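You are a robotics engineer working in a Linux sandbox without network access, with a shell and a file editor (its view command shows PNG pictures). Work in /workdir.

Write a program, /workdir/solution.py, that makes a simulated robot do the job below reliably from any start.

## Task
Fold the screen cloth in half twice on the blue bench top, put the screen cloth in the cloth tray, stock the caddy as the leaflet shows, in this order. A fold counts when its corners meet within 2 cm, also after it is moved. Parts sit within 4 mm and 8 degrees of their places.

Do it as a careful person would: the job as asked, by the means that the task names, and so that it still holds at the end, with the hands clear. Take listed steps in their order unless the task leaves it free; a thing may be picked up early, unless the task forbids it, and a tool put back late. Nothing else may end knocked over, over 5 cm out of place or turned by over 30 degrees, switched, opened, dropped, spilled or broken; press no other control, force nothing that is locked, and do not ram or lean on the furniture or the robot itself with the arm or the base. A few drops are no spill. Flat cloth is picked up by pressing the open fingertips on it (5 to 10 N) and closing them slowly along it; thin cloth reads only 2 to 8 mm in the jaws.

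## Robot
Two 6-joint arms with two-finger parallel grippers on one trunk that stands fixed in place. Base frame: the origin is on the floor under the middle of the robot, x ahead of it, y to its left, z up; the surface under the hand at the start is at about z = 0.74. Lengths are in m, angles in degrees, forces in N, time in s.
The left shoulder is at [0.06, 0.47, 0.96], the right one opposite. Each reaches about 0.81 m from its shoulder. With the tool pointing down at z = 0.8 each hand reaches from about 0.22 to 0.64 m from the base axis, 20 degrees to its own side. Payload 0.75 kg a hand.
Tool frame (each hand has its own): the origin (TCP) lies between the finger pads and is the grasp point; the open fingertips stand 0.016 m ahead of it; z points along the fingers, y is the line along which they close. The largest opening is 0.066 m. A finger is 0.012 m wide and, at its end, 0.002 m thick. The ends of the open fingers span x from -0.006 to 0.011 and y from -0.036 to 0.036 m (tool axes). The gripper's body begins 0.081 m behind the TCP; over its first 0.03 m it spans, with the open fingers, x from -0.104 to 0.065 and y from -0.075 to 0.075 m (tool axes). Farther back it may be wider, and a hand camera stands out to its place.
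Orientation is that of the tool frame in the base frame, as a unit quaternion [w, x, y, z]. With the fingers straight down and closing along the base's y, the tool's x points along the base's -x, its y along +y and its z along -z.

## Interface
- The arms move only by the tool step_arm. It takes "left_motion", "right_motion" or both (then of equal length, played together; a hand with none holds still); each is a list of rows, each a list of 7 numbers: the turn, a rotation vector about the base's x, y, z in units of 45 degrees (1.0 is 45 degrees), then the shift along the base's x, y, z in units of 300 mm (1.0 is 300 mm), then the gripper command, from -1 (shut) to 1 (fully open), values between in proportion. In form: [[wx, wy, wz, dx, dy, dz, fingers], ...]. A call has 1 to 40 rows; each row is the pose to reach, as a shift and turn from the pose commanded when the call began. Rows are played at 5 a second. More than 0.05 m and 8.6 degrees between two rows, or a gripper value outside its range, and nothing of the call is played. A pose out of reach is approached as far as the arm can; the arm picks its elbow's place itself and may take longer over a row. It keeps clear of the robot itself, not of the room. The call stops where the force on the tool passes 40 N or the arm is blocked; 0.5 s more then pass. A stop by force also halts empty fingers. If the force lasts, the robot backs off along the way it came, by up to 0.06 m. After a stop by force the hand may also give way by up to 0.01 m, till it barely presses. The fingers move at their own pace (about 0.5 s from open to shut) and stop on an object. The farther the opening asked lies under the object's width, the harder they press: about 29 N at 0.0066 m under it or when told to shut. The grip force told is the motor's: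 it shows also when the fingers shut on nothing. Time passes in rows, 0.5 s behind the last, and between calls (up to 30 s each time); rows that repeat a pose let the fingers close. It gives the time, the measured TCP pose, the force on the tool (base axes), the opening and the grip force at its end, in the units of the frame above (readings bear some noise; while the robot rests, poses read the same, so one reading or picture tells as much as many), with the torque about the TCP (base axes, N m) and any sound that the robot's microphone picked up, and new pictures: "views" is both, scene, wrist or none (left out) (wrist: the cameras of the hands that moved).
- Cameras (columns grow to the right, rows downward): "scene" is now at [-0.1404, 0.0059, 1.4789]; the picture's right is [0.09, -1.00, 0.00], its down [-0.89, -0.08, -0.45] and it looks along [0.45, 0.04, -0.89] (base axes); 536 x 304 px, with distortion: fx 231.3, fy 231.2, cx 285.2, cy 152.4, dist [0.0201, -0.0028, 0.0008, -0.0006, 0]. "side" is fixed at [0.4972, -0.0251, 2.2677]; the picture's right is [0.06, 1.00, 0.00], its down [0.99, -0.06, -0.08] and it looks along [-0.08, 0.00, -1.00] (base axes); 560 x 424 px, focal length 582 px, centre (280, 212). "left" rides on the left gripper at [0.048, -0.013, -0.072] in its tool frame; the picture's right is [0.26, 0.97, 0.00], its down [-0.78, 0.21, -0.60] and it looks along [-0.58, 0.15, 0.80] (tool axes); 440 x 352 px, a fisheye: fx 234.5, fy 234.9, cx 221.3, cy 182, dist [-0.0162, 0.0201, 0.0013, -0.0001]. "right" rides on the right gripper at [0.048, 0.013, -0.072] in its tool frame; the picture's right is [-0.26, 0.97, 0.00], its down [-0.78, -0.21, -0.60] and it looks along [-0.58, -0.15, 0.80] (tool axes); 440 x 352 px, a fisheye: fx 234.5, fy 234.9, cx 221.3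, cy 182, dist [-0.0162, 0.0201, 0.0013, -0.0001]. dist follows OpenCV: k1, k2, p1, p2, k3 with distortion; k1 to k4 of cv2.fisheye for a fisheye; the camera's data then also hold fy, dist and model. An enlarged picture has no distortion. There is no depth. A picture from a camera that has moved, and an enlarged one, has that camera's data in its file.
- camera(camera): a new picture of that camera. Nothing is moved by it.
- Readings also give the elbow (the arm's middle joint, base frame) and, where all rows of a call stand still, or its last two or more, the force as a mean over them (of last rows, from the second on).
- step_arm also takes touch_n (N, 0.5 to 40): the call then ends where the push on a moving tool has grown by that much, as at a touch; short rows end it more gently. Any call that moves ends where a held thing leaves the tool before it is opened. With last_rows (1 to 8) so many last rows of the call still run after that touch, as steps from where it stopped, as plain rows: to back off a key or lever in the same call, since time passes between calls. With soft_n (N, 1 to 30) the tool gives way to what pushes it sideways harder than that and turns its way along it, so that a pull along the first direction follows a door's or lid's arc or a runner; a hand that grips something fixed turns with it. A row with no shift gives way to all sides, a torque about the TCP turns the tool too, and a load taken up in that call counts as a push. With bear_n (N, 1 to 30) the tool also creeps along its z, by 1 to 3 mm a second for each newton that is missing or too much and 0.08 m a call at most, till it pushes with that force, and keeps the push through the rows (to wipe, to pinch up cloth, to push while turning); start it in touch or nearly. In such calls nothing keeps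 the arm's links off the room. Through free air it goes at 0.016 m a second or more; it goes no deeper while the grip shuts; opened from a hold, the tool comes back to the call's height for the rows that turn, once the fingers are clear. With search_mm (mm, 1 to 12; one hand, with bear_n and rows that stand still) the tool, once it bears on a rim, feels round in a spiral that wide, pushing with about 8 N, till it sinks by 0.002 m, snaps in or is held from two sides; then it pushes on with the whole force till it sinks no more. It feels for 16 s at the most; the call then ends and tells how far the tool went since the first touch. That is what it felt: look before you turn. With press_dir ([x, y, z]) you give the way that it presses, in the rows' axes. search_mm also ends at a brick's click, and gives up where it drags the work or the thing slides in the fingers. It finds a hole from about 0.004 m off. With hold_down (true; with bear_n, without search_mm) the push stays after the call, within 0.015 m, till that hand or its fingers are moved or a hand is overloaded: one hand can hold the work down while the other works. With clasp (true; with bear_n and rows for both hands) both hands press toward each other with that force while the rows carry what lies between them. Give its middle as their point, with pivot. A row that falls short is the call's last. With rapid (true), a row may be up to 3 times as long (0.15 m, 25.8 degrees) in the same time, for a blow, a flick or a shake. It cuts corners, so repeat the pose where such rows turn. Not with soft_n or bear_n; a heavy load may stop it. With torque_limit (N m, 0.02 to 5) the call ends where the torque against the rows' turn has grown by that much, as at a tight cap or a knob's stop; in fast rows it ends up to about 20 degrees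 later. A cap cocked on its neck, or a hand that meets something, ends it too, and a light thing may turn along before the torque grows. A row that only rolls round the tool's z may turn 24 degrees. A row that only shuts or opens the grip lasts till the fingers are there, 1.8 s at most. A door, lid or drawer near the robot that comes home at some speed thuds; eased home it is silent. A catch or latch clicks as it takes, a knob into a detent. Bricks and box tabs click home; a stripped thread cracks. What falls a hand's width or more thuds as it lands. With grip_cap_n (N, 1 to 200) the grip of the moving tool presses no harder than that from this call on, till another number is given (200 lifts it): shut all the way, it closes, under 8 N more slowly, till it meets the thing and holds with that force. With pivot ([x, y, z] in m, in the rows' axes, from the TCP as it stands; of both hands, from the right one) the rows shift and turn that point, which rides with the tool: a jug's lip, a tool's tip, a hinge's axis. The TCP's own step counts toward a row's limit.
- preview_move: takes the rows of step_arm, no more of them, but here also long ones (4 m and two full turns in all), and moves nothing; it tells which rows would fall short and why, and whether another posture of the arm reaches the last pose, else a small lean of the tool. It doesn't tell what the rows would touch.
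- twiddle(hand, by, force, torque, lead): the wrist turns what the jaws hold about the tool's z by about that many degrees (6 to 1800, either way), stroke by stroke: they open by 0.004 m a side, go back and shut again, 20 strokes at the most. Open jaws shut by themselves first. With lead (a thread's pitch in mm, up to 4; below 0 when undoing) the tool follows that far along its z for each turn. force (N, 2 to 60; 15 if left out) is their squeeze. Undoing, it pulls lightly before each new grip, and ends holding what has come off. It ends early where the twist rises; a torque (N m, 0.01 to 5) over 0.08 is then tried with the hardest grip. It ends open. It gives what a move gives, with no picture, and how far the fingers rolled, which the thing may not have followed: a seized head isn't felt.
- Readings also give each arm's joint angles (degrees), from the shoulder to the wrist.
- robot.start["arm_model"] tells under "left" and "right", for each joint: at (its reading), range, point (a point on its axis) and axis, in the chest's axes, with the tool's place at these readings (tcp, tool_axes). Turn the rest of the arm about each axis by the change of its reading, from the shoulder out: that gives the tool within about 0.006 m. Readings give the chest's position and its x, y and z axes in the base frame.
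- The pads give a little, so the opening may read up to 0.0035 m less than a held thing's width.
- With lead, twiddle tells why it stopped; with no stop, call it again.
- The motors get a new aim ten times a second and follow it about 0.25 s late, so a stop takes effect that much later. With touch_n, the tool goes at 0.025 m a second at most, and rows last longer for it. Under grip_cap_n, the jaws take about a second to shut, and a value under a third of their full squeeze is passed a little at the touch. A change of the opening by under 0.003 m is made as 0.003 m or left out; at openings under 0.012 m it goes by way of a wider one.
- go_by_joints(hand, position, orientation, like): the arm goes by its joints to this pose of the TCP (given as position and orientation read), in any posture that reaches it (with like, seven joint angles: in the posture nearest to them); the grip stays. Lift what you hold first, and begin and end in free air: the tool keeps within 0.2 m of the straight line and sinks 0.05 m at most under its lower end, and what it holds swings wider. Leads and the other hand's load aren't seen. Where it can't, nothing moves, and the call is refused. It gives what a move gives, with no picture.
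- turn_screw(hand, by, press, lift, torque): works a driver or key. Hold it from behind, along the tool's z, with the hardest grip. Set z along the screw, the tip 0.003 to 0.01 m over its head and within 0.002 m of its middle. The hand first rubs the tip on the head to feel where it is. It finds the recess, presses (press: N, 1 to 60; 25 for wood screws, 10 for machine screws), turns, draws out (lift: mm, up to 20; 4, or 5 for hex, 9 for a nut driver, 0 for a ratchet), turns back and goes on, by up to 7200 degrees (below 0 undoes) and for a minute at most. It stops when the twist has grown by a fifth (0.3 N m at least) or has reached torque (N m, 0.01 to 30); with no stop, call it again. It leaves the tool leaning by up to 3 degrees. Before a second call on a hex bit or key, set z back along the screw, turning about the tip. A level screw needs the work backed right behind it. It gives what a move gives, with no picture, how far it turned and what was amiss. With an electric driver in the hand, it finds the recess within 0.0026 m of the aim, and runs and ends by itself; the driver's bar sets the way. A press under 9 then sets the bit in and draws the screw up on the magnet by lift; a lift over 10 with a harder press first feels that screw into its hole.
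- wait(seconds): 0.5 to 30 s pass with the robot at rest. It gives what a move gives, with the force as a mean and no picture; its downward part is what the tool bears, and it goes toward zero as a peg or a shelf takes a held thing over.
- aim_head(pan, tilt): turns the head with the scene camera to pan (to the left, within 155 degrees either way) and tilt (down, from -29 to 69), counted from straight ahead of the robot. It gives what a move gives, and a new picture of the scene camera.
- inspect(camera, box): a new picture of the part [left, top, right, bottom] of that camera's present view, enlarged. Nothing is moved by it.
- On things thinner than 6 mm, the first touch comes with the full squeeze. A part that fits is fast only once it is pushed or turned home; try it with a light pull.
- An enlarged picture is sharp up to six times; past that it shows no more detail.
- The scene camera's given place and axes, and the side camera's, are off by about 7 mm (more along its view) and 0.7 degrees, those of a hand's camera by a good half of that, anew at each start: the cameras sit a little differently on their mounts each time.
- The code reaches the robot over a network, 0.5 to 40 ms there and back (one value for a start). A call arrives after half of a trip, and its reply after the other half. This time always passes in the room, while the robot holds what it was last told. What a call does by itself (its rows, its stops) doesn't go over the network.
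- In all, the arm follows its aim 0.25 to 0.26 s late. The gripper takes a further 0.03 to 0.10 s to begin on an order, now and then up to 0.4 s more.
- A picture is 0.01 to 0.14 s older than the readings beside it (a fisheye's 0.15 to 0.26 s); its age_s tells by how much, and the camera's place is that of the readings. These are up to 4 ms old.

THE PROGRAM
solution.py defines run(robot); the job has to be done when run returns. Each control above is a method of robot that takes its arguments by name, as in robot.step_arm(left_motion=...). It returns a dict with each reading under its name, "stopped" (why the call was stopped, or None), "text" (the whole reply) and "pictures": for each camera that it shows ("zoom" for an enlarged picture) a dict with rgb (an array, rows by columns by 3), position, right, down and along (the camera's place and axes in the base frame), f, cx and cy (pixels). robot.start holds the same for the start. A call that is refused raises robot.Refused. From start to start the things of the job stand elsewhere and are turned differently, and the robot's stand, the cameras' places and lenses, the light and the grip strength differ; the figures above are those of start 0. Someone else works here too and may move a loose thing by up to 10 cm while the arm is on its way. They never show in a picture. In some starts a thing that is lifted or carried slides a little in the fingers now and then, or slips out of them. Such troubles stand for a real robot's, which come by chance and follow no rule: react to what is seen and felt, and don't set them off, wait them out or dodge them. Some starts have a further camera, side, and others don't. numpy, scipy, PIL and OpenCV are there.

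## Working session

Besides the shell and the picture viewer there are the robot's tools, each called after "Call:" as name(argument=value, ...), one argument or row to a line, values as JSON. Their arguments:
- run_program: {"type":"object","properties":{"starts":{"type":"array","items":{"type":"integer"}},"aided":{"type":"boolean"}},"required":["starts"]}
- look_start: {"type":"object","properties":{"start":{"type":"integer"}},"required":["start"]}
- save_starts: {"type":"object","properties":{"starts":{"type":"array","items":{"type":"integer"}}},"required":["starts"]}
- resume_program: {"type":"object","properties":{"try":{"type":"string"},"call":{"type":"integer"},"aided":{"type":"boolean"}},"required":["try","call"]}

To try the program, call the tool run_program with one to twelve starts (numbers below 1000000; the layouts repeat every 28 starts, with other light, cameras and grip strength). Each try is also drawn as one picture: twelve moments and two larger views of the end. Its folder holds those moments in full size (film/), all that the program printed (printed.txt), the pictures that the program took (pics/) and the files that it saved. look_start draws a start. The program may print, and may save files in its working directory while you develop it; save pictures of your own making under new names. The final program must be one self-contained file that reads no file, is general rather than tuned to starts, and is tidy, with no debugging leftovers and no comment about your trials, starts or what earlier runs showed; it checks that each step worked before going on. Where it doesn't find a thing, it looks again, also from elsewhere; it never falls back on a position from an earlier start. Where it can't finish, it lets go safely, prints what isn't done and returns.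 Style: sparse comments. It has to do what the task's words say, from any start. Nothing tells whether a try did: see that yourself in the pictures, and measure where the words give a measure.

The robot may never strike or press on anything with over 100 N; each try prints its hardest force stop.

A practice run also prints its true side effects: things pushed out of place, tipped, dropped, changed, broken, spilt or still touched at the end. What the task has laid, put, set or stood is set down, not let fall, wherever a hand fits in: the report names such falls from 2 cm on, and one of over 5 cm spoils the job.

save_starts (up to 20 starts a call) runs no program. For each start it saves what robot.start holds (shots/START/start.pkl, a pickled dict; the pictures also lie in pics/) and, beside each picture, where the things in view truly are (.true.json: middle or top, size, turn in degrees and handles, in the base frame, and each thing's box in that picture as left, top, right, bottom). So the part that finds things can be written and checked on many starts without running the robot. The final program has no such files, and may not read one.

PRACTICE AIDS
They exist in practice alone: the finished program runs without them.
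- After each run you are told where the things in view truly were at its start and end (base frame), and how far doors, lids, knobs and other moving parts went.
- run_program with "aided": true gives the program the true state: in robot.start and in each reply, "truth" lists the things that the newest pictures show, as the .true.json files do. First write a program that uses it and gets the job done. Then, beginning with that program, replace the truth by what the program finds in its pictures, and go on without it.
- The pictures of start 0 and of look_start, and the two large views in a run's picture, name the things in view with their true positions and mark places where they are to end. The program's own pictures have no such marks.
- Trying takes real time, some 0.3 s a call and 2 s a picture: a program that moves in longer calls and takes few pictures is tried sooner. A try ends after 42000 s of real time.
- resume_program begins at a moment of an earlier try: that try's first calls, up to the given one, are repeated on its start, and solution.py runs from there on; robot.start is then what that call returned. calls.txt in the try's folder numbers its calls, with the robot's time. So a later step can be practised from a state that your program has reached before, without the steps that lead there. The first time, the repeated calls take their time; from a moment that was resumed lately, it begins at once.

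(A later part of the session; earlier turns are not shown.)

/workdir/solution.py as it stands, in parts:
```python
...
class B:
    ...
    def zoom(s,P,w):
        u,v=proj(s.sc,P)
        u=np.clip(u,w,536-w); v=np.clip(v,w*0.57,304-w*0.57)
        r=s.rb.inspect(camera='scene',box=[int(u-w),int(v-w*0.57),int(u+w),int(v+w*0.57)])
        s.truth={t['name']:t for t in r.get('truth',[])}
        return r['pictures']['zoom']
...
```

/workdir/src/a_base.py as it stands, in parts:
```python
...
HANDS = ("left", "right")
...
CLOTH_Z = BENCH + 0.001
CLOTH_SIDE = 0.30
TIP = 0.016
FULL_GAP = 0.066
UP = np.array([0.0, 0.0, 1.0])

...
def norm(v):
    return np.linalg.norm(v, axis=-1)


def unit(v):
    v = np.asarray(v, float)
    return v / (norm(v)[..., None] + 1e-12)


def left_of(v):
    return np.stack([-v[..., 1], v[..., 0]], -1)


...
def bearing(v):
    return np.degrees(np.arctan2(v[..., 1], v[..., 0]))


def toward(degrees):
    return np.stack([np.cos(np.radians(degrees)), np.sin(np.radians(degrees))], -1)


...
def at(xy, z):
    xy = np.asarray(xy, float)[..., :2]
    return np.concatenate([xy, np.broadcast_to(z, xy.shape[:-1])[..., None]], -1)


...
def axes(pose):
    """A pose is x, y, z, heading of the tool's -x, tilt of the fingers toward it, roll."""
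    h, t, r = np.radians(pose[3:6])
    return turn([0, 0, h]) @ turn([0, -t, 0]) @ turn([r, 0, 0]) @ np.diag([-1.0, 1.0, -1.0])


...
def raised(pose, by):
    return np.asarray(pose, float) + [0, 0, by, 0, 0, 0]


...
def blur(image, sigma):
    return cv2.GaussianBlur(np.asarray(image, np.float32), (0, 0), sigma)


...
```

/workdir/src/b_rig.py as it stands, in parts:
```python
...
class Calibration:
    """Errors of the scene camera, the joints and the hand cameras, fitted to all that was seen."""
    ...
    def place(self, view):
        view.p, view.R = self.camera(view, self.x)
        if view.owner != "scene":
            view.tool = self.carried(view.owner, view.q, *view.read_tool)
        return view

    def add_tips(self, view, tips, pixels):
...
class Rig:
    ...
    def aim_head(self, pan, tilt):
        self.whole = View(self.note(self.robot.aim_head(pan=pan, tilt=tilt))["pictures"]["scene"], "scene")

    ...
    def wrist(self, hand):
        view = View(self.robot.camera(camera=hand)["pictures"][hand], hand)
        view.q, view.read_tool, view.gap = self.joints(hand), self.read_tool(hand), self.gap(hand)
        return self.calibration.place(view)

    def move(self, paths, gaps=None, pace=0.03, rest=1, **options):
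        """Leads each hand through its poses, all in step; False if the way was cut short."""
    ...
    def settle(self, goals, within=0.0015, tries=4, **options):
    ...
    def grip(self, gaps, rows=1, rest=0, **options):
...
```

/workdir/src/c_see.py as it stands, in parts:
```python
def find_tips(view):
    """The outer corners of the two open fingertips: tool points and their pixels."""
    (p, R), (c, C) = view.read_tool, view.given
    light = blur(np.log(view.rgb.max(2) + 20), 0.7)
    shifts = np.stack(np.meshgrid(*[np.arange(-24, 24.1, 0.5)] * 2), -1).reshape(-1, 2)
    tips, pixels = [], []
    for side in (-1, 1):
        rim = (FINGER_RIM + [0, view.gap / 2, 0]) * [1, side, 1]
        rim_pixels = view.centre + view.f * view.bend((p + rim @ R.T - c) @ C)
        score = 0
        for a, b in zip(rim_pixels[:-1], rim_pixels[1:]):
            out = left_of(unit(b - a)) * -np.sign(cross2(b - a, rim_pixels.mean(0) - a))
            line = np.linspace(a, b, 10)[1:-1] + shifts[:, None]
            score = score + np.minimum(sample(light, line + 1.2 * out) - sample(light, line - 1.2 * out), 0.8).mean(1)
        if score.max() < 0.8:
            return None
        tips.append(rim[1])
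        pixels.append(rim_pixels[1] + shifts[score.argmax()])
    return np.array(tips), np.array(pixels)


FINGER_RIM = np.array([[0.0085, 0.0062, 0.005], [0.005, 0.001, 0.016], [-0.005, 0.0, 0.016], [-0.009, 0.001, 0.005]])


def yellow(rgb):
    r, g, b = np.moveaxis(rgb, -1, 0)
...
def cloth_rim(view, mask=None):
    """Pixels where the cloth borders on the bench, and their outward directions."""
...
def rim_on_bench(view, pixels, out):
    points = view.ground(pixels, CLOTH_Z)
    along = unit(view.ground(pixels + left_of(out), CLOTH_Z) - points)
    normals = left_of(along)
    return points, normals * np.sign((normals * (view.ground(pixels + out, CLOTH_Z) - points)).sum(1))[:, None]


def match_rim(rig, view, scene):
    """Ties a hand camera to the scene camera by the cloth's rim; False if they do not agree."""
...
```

View /workdir/v/a.png

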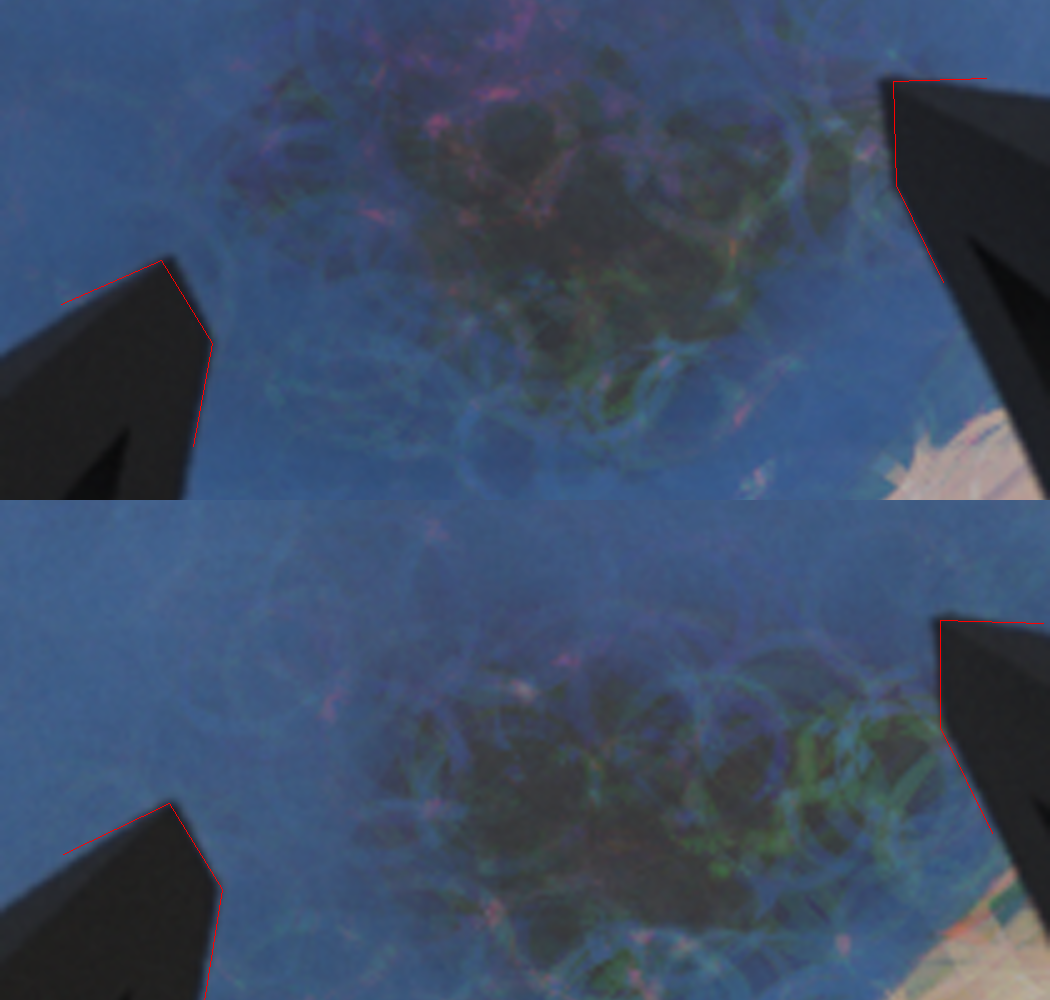

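```bash
cd /workdir; python3 - <<'E'
import re
s=open('src/c_see.py').read()
s=s.replace('''FINGER_RIM = np.array([[0.0085, 0.0062, 0.005], [0.005, 0.001, 0.016], [-0.005, 0.0, 0.016], [-0.009, 0.001, 0.005]])


''','')
s='''FINGER_RIM = np.array([[0.0108, 0.0068, 0.005], [0.0082, 0.0005, TIP], [-0.0023, 0.0, TIP], [-0.0062, 0.001, 0.005]])


'''+s
s=s.replace('''def find_tips(view):
    """The outer corners of the two open fingertips: tool points and their pixels."""
    (p, R), (c, C) = view.read_tool, view.given
    light = blur(np.log(view.rgb.max(2) + 20), 0.7)''','''def find_tips(views):
    """The outer corners of the two open fingertips: tool points and their pixels."""
    view = views[-1]
    (p, R), (c, C) = view.read_tool, view.given
    light = blur(np.log(np.max([v.rgb.max(2) for v in views], axis=0) + 20), 0.7)''')
s+='''def quad_corners(points, normals):
    """Corners, anticlockwise, of the four-sided rim; None if a side is missing."""
    if len(points) < 40:
        return None
    angle = np.degrees(np.angle(np.exp(4j * np.radians(bearing(normals))).sum())) / 4
    sides = []
    for out in toward(angle + np.array([0, 90, 180, 270])):
        side = points[normals @ out > 0.85]
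        if len(side) < 8:
            return None
        sides.append((out, side[np.abs(side @ out - np.median(side @ out)) < 0.02]))
    corners = []
    for pair in zip(sides, sides[1:] + sides[:1]):
        corner = sum(out * np.median(side @ out) for out, side in pair)
        for _ in range(2):
            lines = []
            for out, side in pair:
                if len(side) < 5:
                    return None
                far = norm(side - corner)
                near = side[far < max(0.07, 2.5 * far.min())].astype(np.float32)
                dx, dy, x, y = cv2.fitLine(near if len(near) > 4 else side.astype(np.float32), cv2.DIST_L1, 0, 1e-4, 1e-3)[:, 0]
                lines.append(([-dy, dx], dx * y - dy * x))
            corner = np.linalg.lstsq(*map(np.array, zip(*lines)), rcond=None)[0]
        corners.append(corner)
    return np.array(corners, float)


'''
open('src/c_see.py','w').write(s)
s=open('src/a_base.py').read()
s=s.replace("TIP = 0.016\n","TIP = 0.016\nPAD_X = 0.003\n")
open('src/a_base.py','w').write(s)
E
cat > exp/dbg.py <<'E'
import os,time,pickle
np.set_printoptions(precision=4,suppress=True,linewidth=200)
_LOG=open('log.txt','w',buffering=1)
def log(*a): print(*a,file=_LOG)
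START=int(os.getcwd().split('start')[-1].split('_')[0]); K=START//28
class Spy:
    def __init__(s,rb): s.rb=rb; s.start=rb.start; s.Refused=rb.Refused; s.T={t['name']:t for t in rb.start.get('truth',[])}; s.T0=dict(s.T); s.n=0
    def __getattr__(s,n):
        def f(**k):
            r=getattr(s.rb,n)(**k); s.n+=1
            for t in r.get('truth',[]) or []: s.T[t['name']]=t
            if r.get('stopped'): log('STOP call',s.n,r['stopped'])
            return r
        return f
def st(rig,tag,*hs):
    for h in hs or HANDS: log(tag,'#',rig.robot.n,h,rig.pose(h).round(3),'gap',rig.gap(h),'F',rig.reading[h+'_force'],rig.reading[h+'_grip_force'])
def tc(rig): return np.array(rig.robot.T['screen cloth']['own_corners'])
E
cat > tools/mk.sh <<'E'
#!/bin/sh
cd /workdir; cat src/[abc]*_*.py exp/dbg.py "$@" > solution.py
E
cat > exp/com.py <<'E'
PARK={'left':np.array([0.35,0.52,1.04,0,0,0]),'right':np.array([0.32,-0.6,1.04,0,0,0])}
def box(c,r,z=0.74): return at(np.asarray(c)[:2]+np.array([[r,r],[r,-r],[-r,r],[-r,-r]]),z)
def corners_now(rig,scene):
    rig.calibration.place(scene); return quad_corners(*rim_on_bench(scene,*cloth_rim(scene)))
def tip_pose(xy,z,heading,tilt=0):
    pose=np.array([0,0,0,heading,tilt,0.]); pose[:3]=at(xy,z)-axes(pose)@[PAD_X,0,TIP]; return pose
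def prepare(rig):
    rig.move(PARK,{h:FULL_GAP for h in HANDS},pace=0.04); rig.aim_head(0,50)
    c=np.array(rig.robot.T0['screen cloth']['centre'][:2]); scene=rig.zoom(box(c,0.19)); V={h:[] for h in HANDS}
    for side,z,tw in((0.17,0.97,-25),(0.15,0.90,30)):
        g={}
        for h,s in(('left',1),('right',-1)):
            a=rig.arms[h]; xy=np.array([c[0]-0.08,c[1]+s*side]); d=xy-a.shoulder[:2]; xy=a.shoulder[:2]+unit(d)*min(norm(d),0.55)
            g[h]=np.array([*xy,z,bearing(c-xy)+s*tw,0,0])
        rig.move(g,rest=3,pace=0.04)
        for h in HANDS: V[h].append(rig.wrist(h))
    for h in HANDS:
        rig.calibration.add_tips(V[h][-1],*find_tips(V[h]))
        for v in V[h]: log(h,match_rim(rig,v,scene))
    C=corners_now(rig,scene); T=tc(rig)[:,:2]
    log('corner err',np.array([C[norm(C-t).argmin()]-t for t in T]).ravel()*1000)
    log('x',(rig.calibration.x/Calibration.SPREAD).round(1))
    return scene,np.array([C[norm(C-t).argmin()] for t in T])
def pinch(rig,poses,gap,F=7):
    rig.move({h:raised(p,0.03) for h,p in poses.items()},{h:gap for h in poses})
    rig.move({h:raised(p,0.004) for h,p in poses.items()},pace=0.012)
    rig.settle({h:raised(p,0.003) for h,p in poses.items()})
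    for h in poses:
        rig.grip({h:gap},rows=4,bear_n=F,press_dir=[0,0,-1]); st(rig,'bear',h); log('  off',(rig.pose(h)-poses[h]).round(4))
        rig.wrist(h)
        rig.grip({h:0.0},rows=3,rest=1,bear_n=F,press_dir=[0,0,-1]); st(rig,'shut',h)
E
cat > exp/e5.py <<'E'
def run(robot):
    style,gap,tl=[('par',0.02,0),('perp',0.02,0),('diag',0.02,0),('cross',0.02,0),('par',0.013,0),('perp',0.013,0)][K]
    rig=Rig(Spy(robot)); t0=time.time()
    scene,C=prepare(rig); m=0.005
    P={};OFF={}
    for h,i,j,f in(('left',0,1,3),('right',1,0,2)):
        e,s=unit(C[j]-C[i]),unit(C[f]-C[i])
        if style=='par': a,b_,hd=gap/2+m,0.006+m,bearing(s)
        if style=='perp': a,b_,hd=0.006+m,gap/2+m,bearing(e)
        if style=='diag': a=b_=(gap/2+0.006)*0.707+m; hd=bearing(e-s)
        if style=='cross': a=b_=(gap/2+0.006)*0.707+m; hd=bearing(e+s)
        P[h]=tip_pose(C[i]+e*a+s*b_,CLOTH_Z,hd); OFF[h]=(a,b_)
    e=unit(C[1]-C[0]); s=left_of(e)
    span=norm(C[1]-C[0])-2*OFF['left'][0]-{'par':gap,'perp':0,'diag':gap*.5,'cross':gap*.7}[style]
    rig.move({h:raised(p,0.12) for h,p in P.items()})
    pinch(rig,P,gap)
    mid=(C[0]+C[1])/2+s*OFF['left'][1]
    def both(mid,z,e=e): return {h:tip_pose(mid+e*sg*span/2,z,P[h][3]) for h,sg in(('left',-1),('right',1))}
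    rig.move(both(mid,0.78),pace=0.012); st(rig,'lift')
    for h in HANDS: rig.wrist(h)
    fold=mid+s*(0.29-mid[0])
    rig.move(both(fold-s*0.05,0.87),pace=0.015)
    rig.move(both(fold+s*0.03,0.875),pace=0.015,rest=2); rig.zoom(box(fold+s*0.05,0.19,0.78)); T=tc(rig); log(T)
    D=(C-np.array(rig.robot.T0['screen cloth']['own_corners'])[:,:2]).mean(0)
    far=(T[2,:2]+T[3,:2])/2+D; e2=unit(T[2,:2]-T[3,:2]); s2=left_of(e2); end=far-s2*0.010
    rig.move(both(end-s2*0.03,0.80,e2),pace=0.012)
    rig.move(both(end,0.752,e2),pace=0.01); rig.settle(both(end,0.752,e2),0.003); st(rig,'end')
    rig.zoom(box(end-s2*0.05,0.17)); log(tc(rig))
    for h in HANDS: rig.wrist(h)
    rig.grip({h:gap+0.005 for h in HANDS},rows=3)
    rig.move(both(end+s2*0.01,0.81,e2),pace=0.012)
    rig.move({h:raised(rig.pose(h),0.12) for h in HANDS}); rig.move(PARK,pace=0.04)
    rig.zoom(box(end-s2*0.07,0.17)); T=tc(rig); log(T)
    print(style,gap,'err',(T[0]-T[3])*1000,(T[1]-T[2])*1000,round(time.time()-t0))
E
tools/mk.sh exp/e5.py
```

```text
(no output)
```

Call:
run_program(
  starts=[22,50,78,106],
  aided=true,
)

```text
start 22: the program crashed; ended at 0 s after 0 calls; force stops 0; side effects: none; picture: runs/008_start22/film.png
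truly, at the start (base frame, m): screen cloth middle [0.412, 0.011, 0.741], its own corners [[0.261, 0.159, 0.741], [0.263, -0.139, 0.741], [0.562, -0.132, 0.742], [0.558, 0.157, 0.741]], 99% lying open; blue bench top top [0.585, -0.025, 0.74], turned -90.0 degrees; cloth tray inside top [0.435, 0.31, 0.744], turned -90.0 degrees; cleaning caddy middle [0.577, -0.285, 0.754], turned -97.0 degrees; solvent bottle middle [0.511, -0.472, 0.793], turned 170.0 degrees; screen spray middle [0.366, -0.189, 0.794], turned -3.0 degrees; finger cot tube middle [0.316, -0.332, 0.775], turned 171.0 degrees; air blower middle [0.382, -0.337, 0.794], turned 148.0 degrees; swab tube middle [0.463, -0.348, 0.783], turned 85.0 degrees; lens brush middle [0.312, -0.475, 0.78], turned 7.0 degrees; inspection torch middle [0.297, -0.263, 0.782], turned -175.0 degrees; sticker tub middle [0.367, -0.267, 0.769], turned 161.0 degrees; cloth tray middle [0.435, 0.31, 0.752], turned -90.0 degrees
truly, at the end (base frame, m): screen cloth middle [0.412, 0.011, 0.741], its own corners [[0.261, 0.159, 0.741], [0.263, -0.139, 0.741], [0.562, -0.132, 0.742], [0.558, 0.157, 0.741]], 99% lying open; blue bench top top [0.585, -0.025, 0.74], turned -90.0 degrees; cloth tray inside top [0.435, 0.31, 0.744], turned -90.0 degrees; cleaning caddy middle [0.577, -0.285, 0.754], turned -97.0 degrees; solvent bottle middle [0.511, -0.472, 0.793], turned 170.0 degrees; screen spray middle [0.366, -0.189, 0.794], turned -3.0 degrees; finger cot tube middle [0.316, -0.332, 0.775], turned 171.0 degrees; air blower middle [0.382, -0.337, 0.794], turned 148.0 degrees; swab tube middle [0.463, -0.348, 0.783], turned 85.0 degrees; lens brush middle [0.312, -0.475, 0.78], turned 7.0 degrees; inspection torch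 middle [0.297, -0.263, 0.782], turned -175.0 degrees; sticker tub middle [0.367, -0.267, 0.769], turned 161.0 degrees; cloth tray middle [0.435, 0.31, 0.752], turned -90.0 degrees
Traceback (most recent call last):
  File "solution.py", line 558, in run
    scene,C=prepare(rig); m=0.005
            ^^^^^^^
NameError: name 'prepare' is not defined

start 50: the program crashed; ended at 0 s after 0 calls; force stops 0; side effects: none; picture: runs/008_start50/film.png
truly, at the start (base frame, m): screen cloth middle [0.412, 0.011, 0.741], its own corners [[0.261, 0.159, 0.741], [0.263, -0.139, 0.741], [0.562, -0.132, 0.742], [0.558, 0.157, 0.741]], 99% lying open; blue bench top top [0.585, -0.025, 0.74], turned -90.0 degrees; cloth tray inside top [0.435, 0.31, 0.744], turned -90.0 degrees; cleaning caddy middle [0.577, -0.285, 0.754], turned -97.0 degrees; solvent bottle middle [0.511, -0.472, 0.793], turned 170.0 degrees; screen spray middle [0.366, -0.189, 0.794], turned -3.0 degrees; finger cot tube middle [0.316, -0.332, 0.775], turned 171.0 degrees; air blower middle [0.382, -0.337, 0.794], turned 148.0 degrees; swab tube middle [0.463, -0.348, 0.783], turned 85.0 degrees; lens brush middle [0.312, -0.475, 0.78], turned 7.0 degrees; inspection torch middle [0.297, -0.263, 0.782], turned -175.0 degrees; sticker tub middle [0.367, -0.267, 0.769], turned 161.0 degrees; cloth tray middle [0.435, 0.31, 0.752], turned -90.0 degrees; leaflet middle [0.811, -0.232, 0.873], turned -87.0 degrees
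truly, at the end (base frame, m): screen cloth middle [0.412, 0.011, 0.741], its own corners [[0.261, 0.159, 0.741], [0.263, -0.139, 0.741], [0.562, -0.132, 0.742], [0.558, 0.157, 0.741]], 99% lying open; blue bench top top [0.585, -0.025, 0.74], turned -90.0 degrees; cloth tray inside top [0.435, 0.31, 0.744], turned -90.0 degrees; cleaning caddy middle [0.577, -0.285, 0.754], turned -97.0 degrees; solvent bottle middle [0.511, -0.472, 0.793], turned 170.0 degrees; screen spray middle [0.366, -0.189, 0.794], turned -3.0 degrees; finger cot tube middle [0.316, -0.332, 0.775], turned 171.0 degrees; air blower middle [0.382, -0.337, 0.794], turned 148.0 degrees; swab tube middle [0.463, -0.348, 0.783], turned 85.0 degrees; lens brush middle [0.312, -0.475, 0.78], turned 7.0 degrees; inspection torch middle [0.297, -0.263, 0.782], turned -175.0 degrees; sticker tub middle [0.367, -0.267, 0.769], turned 161.0 degrees; cloth tray middle [0.435, 0.31, 0.752], turned -90.0 degrees; leaflet middle [0.811, -0.232, 0.873], turned -87.0 degrees
Traceback (most recent call last):
  File "solution.py", line 558, in run
    scene,C=prepare(rig); m=0.005
            ^^^^^^^
NameError: name 'prepare' is not defined

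start 78: the program crashed; ended at 0 s after 0 calls; force stops 0; side effects: none; picture: runs/008_start78/film.png
truly, at the start (base frame, m): screen cloth middle [0.412, 0.011, 0.741], its own corners [[0.261, 0.159, 0.741], [0.263, -0.139, 0.741], [0.562, -0.132, 0.742], [0.558, 0.157, 0.741]], 99% lying open; blue bench top top [0.585, -0.025, 0.74], turned -90.0 degrees; cloth tray inside top [0.435, 0.31, 0.744], turned -90.0 degrees; cleaning caddy middle [0.577, -0.285, 0.754], turned -97.0 degrees; solvent bottle middle [0.511, -0.472, 0.793], turned 170.0 degrees; screen spray middle [0.366, -0.189, 0.794], turned -3.0 degrees; finger cot tube middle [0.316, -0.332, 0.775], turned 171.0 degrees; air blower middle [0.382, -0.337, 0.794], turned 148.0 degrees; swab tube middle [0.463, -0.348, 0.783], turned 85.0 degrees; lens brush middle [0.312, -0.475, 0.78], turned 7.0 degrees; inspection torch middle [0.297, -0.263, 0.782], turned -175.0 degrees; sticker tub middle [0.367, -0.267, 0.769], turned 161.0 degrees; cloth tray middle [0.435, 0.31, 0.752], turned -90.0 degrees
truly, at the end (base frame, m): screen cloth middle [0.412, 0.011, 0.741], its own corners [[0.261, 0.159, 0.741], [0.263, -0.139, 0.741], [0.562, -0.132, 0.742], [0.558, 0.157, 0.741]], 99% lying open; blue bench top top [0.585, -0.025, 0.74], turned -90.0 degrees; cloth tray inside top [0.435, 0.31, 0.744], turned -90.0 degrees; cleaning caddy middle [0.577, -0.285, 0.754], turned -97.0 degrees; solvent bottle middle [0.511, -0.472, 0.793], turned 170.0 degrees; screen spray middle [0.366, -0.189, 0.794], turned -3.0 degrees; finger cot tube middle [0.316, -0.332, 0.775], turned 171.0 degrees; air blower middle [0.382, -0.337, 0.794], turned 148.0 degrees; swab tube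 middle [0.463, -0.348, 0.783], turned 85.0 degrees; lens brush middle [0.312, -0.475, 0.78], turned 7.0 degrees; inspection torch middle [0.297, -0.263, 0.782], turned -175.0 degrees; sticker tub middle [0.367, -0.267, 0.769], turned 161.0 degrees; cloth tray middle [0.435, 0.31, 0.752], turned -90.0 degrees
Traceback (most recent call last):
  File "solution.py", line 558, in run
    scene,C=prepare(rig); m=0.005
            ^^^^^^^
NameError: name 'prepare' is not defined

start 106: the program crashed; ended at 0 s after 0 calls; force stops 0; side effects: none; picture: runs/008_start106/film.png
truly, at the start (base frame, m): screen cloth middle [0.412, 0.011, 0.741], its own corners [[0.261, 0.159, 0.741], [0.263, -0.139, 0.741], [0.562, -0.132, 0.742], [0.558, 0.157, 0.741]], 99% lying open; blue bench top top [0.585, -0.025, 0.74], turned -90.0 degrees; cloth tray inside top [0.435, 0.31, 0.744], turned -90.0 degrees; cleaning caddy middle [0.577, -0.285, 0.754], turned -97.0 degrees; solvent bottle middle [0.511, -0.472, 0.793], turned 170.0 degrees; screen spray middle [0.366, -0.189, 0.794], turned -3.0 degrees; finger cot tube middle [0.316, -0.332, 0.775], turned 171.0 degrees; air blower middle [0.382, -0.336, 0.794], turned 148.0 degrees; swab tube middle [0.463, -0.348, 0.783], turned 85.0 degrees; lens brush middle [0.313, -0.475, 0.78], turned 7.0 degrees; inspection torch middle [0.297, -0.263, 0.782], turned -175.0 degrees; sticker tub middle [0.367, -0.267, 0.769], turned 161.0 degrees; cloth tray middle [0.435, 0.31, 0.752], turned -90.0 degrees
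truly, at the end (base frame, m): screen cloth middle [0.412, 0.011, 0.741], its own corners [[0.261, 0.159, 0.741], [0.263, -0.139, 0.741], [0.562, -0.132, 0.742], [0.558, 0.157, 0.741]], 99% lying open; blue bench top top [0.585, -0.025, 0.74], turned -90.0 degrees; cloth tray inside top [0.435, 0.31, 0.744], turned -90.0 degrees; cleaning caddy middle [0.577, -0.285, 0.754], turned -97.0 degrees; solvent bottle middle [0.511, -0.472, 0.793], turned 170.0 degrees; screen spray middle [0.366, -0.189, 0.794], turned -3.0 degrees; finger cot tube middle [0.316, -0.332, 0.775], turned 171.0 degrees; air blower middle [0.382, -0.336, 0.794], turned 148.0 degrees; swab tube middle [0.463, -0.348, 0.783], turned 85.0 degrees; lens brush middle [0.313, -0.475, 0.78], turned 7.0 degrees; inspection torch middle [0.297, -0.263, 0.782], turned -175.0 degrees; sticker tub middle [0.367, -0.267, 0.769], turned 161.0 degrees; cloth tray middle [0.435, 0.31, 0.752], turned -90.0 degrees
Traceback (most recent call last):
  File "solution.py", line 558, in run
    scene,C=prepare(rig); m=0.005
            ^^^^^^^
NameError: name 'prepare' is not defined
```

```bash
cd /workdir && wc -l src/* exp/* && cat src/a_base.py
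```

```text
  168 src/a_base.py
  250 src/b_rig.py
  119 src/c_see.py
   31 exp/com.py
   17 exp/dbg.py
   18 exp/e1.py
   43 exp/e2.py
   27 exp/e3.py
   22 exp/e4.py
   34 exp/e5.py
   64 exp/lib.py
  793 total
"""Fold the screen cloth twice, lay it in its tray and stock the cleaning caddy."""
import cv2
import numpy as np
from scipy.ndimage import gaussian_filter1d
from scipy.optimize import least_squares
from scipy.spatial import cKDTree
from scipy.spatial.transform import Rotation

HANDS = ("left", "right")
BENCH = 0.74
CLOTH_Z = BENCH + 0.001
CLOTH_SIDE = 0.30
TIP = 0.016
PAD_X = 0.003
FULL_GAP = 0.066
UP = np.array([0.0, 0.0, 1.0])


class Failed(Exception):
    pass


def norm(v):
    return np.linalg.norm(v, axis=-1)


def unit(v):
    v = np.asarray(v, float)
    return v / (norm(v)[..., None] + 1e-12)


def left_of(v):
    return np.stack([-v[..., 1], v[..., 0]], -1)


def cross2(a, b):
    return a[..., 0] * b[..., 1] - a[..., 1] * b[..., 0]


def bearing(v):
    return np.degrees(np.arctan2(v[..., 1], v[..., 0]))


def toward(degrees):
    return np.stack([np.cos(np.radians(degrees)), np.sin(np.radians(degrees))], -1)


def wrap(degrees):
    return (degrees + 180) % 360 - 180


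def at(xy, z):
    xy = np.asarray(xy, float)[..., :2]
    return np.concatenate([xy, np.broadcast_to(z, xy.shape[:-1])[..., None]], -1)


def turn(v):
    return cv2.Rodrigues(np.asarray(v, float))[0]


def turn_of(R):
    return Rotation.from_matrix(R).as_rotvec()


def axes(pose):
    """A pose is x, y, z, heading of the tool's -x, tilt of the fingers toward it, roll."""
    h, t, r = np.radians(pose[3:6])
    return turn([0, 0, h]) @ turn([0, -t, 0]) @ turn([r, 0, 0]) @ np.diag([-1.0, 1.0, -1.0])


def pose_of(p, R):
    h, t, r = Rotation.from_matrix(R @ np.diag([-1.0, 1.0, -1.0])).as_euler("ZYX", degrees=True)
    return np.array([*p, h, -t, r])


def raised(pose, by):
    return np.asarray(pose, float) + [0, 0, by, 0, 0, 0]


def rigid_fit(a, b):
    """Angle in degrees and shift that lay the plane points a on b."""
    a0, b0 = a - a.mean(0), b - b.mean(0)
    angle = np.degrees(np.arctan2(cross2(a0, b0).sum(), (a0 * b0).sum()))
    return angle, b.mean(0) - spun(a.mean(0), angle)


def spun(xy, degrees):
    c, s = toward(degrees)
    return np.asarray(xy) @ np.array([[c, s], [-s, c]])


class View:
    """A picture with its lens; p and R are the camera's calibrated place and axes."""

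    def __init__(self, picture, owner):
        self.owner = owner
        self.rgb = np.asarray(picture["rgb"], np.float32)
        self.f = np.array([picture["f"], picture.get("fy", picture["f"])])
        self.centre = np.array([picture["cx"], picture["cy"]])
        self.lens, self.dist = picture.get("model"), picture.get("dist")
        R = Rotation.from_matrix(np.array([picture[k] for k in ("right", "down", "along")]).T).as_matrix()
        self.given = self.p, self.R = np.array(picture["position"], float), R
        self.size = np.array(self.rgb.shape[1::-1])

    def bend(self, d):
        x, y, z = d[..., 0], d[..., 1], d[..., 2]
        if self.lens == "fisheye":
            r = np.hypot(x, y) + 1e-12
            t = np.arctan2(r, z)
            return d[..., :2] * (t * np.polyval([*self.dist[::-1], 1], t * t) / r)[..., None]
        z = np.maximum(z, 1e-3)
        a, b = x / z, y / z
        if self.dist is None:
            return np.stack([a, b], -1)
        k1, k2, p1, p2, k3 = self.dist
        r2 = np.minimum(a * a + b * b, 4)
        m = 1 + r2 * (k1 + r2 * (k2 + r2 * k3))
        return np.stack([a * m + 2 * p1 * a * b + p2 * (r2 + 2 * a * a),
                         b * m + 2 * p2 * a * b + p1 * (r2 + 2 * b * b)], -1)

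    def pixel(self, points):
        return self.centre + self.f * self.bend((np.asarray(points) - self.p) @ self.R)

    def rays(self, pixels):
        want = (np.asarray(pixels, float) - self.centre) / self.f
        guess = want.copy()
        for _ in range(8):
            if self.lens == "fisheye":
                t = norm(guess)[..., None] + 1e-12
                d = np.concatenate([guess / t * np.sin(t), np.cos(t)], -1)
            else:
                d = at(guess, 1.0)
            guess += want - self.bend(d)
        return unit(d)

    def ground(self, pixels, z):
        return meet_level(self.p, self.R, self.rays(pixels), z)

    def shows(self, pixels, margin=2):
        return ((pixels >= margin) & (pixels < self.size - 1 - margin)).all(-1)


def meet_level(p, R, rays, z):
    d = rays @ R.T
    return p[:2] + d[..., :2] * ((z - p[2]) / np.minimum(d[..., 2], -1e-3))[..., None]


def sample(image, pixels, outside=0.0):
    flat = np.asarray(pixels, np.float32).reshape(-1, 2)
    n = len(flat)
    grid = np.concatenate([flat, np.zeros((1024 - n % 1024, 2), np.float32)]).reshape(-1, 1024, 2)
    out = cv2.remap(image, grid, None, cv2.INTER_LINEAR, borderValue=(outside,) * 4)
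    return out.reshape((-1,) + image.shape[2:])[:n].reshape(pixels.shape[:-1] + image.shape[2:])


def blur(image, sigma):
    return cv2.GaussianBlur(np.asarray(image, np.float32), (0, 0), sigma)


def disc(radius):
    return cv2.getStructuringElement(cv2.MORPH_ELLIPSE, (2 * radius + 1,) * 2)


def grown(mask, radius):
    change = cv2.dilate if radius > 0 else cv2.erode
    return change(mask.astype(np.uint8), disc(abs(radius))) > 0
```

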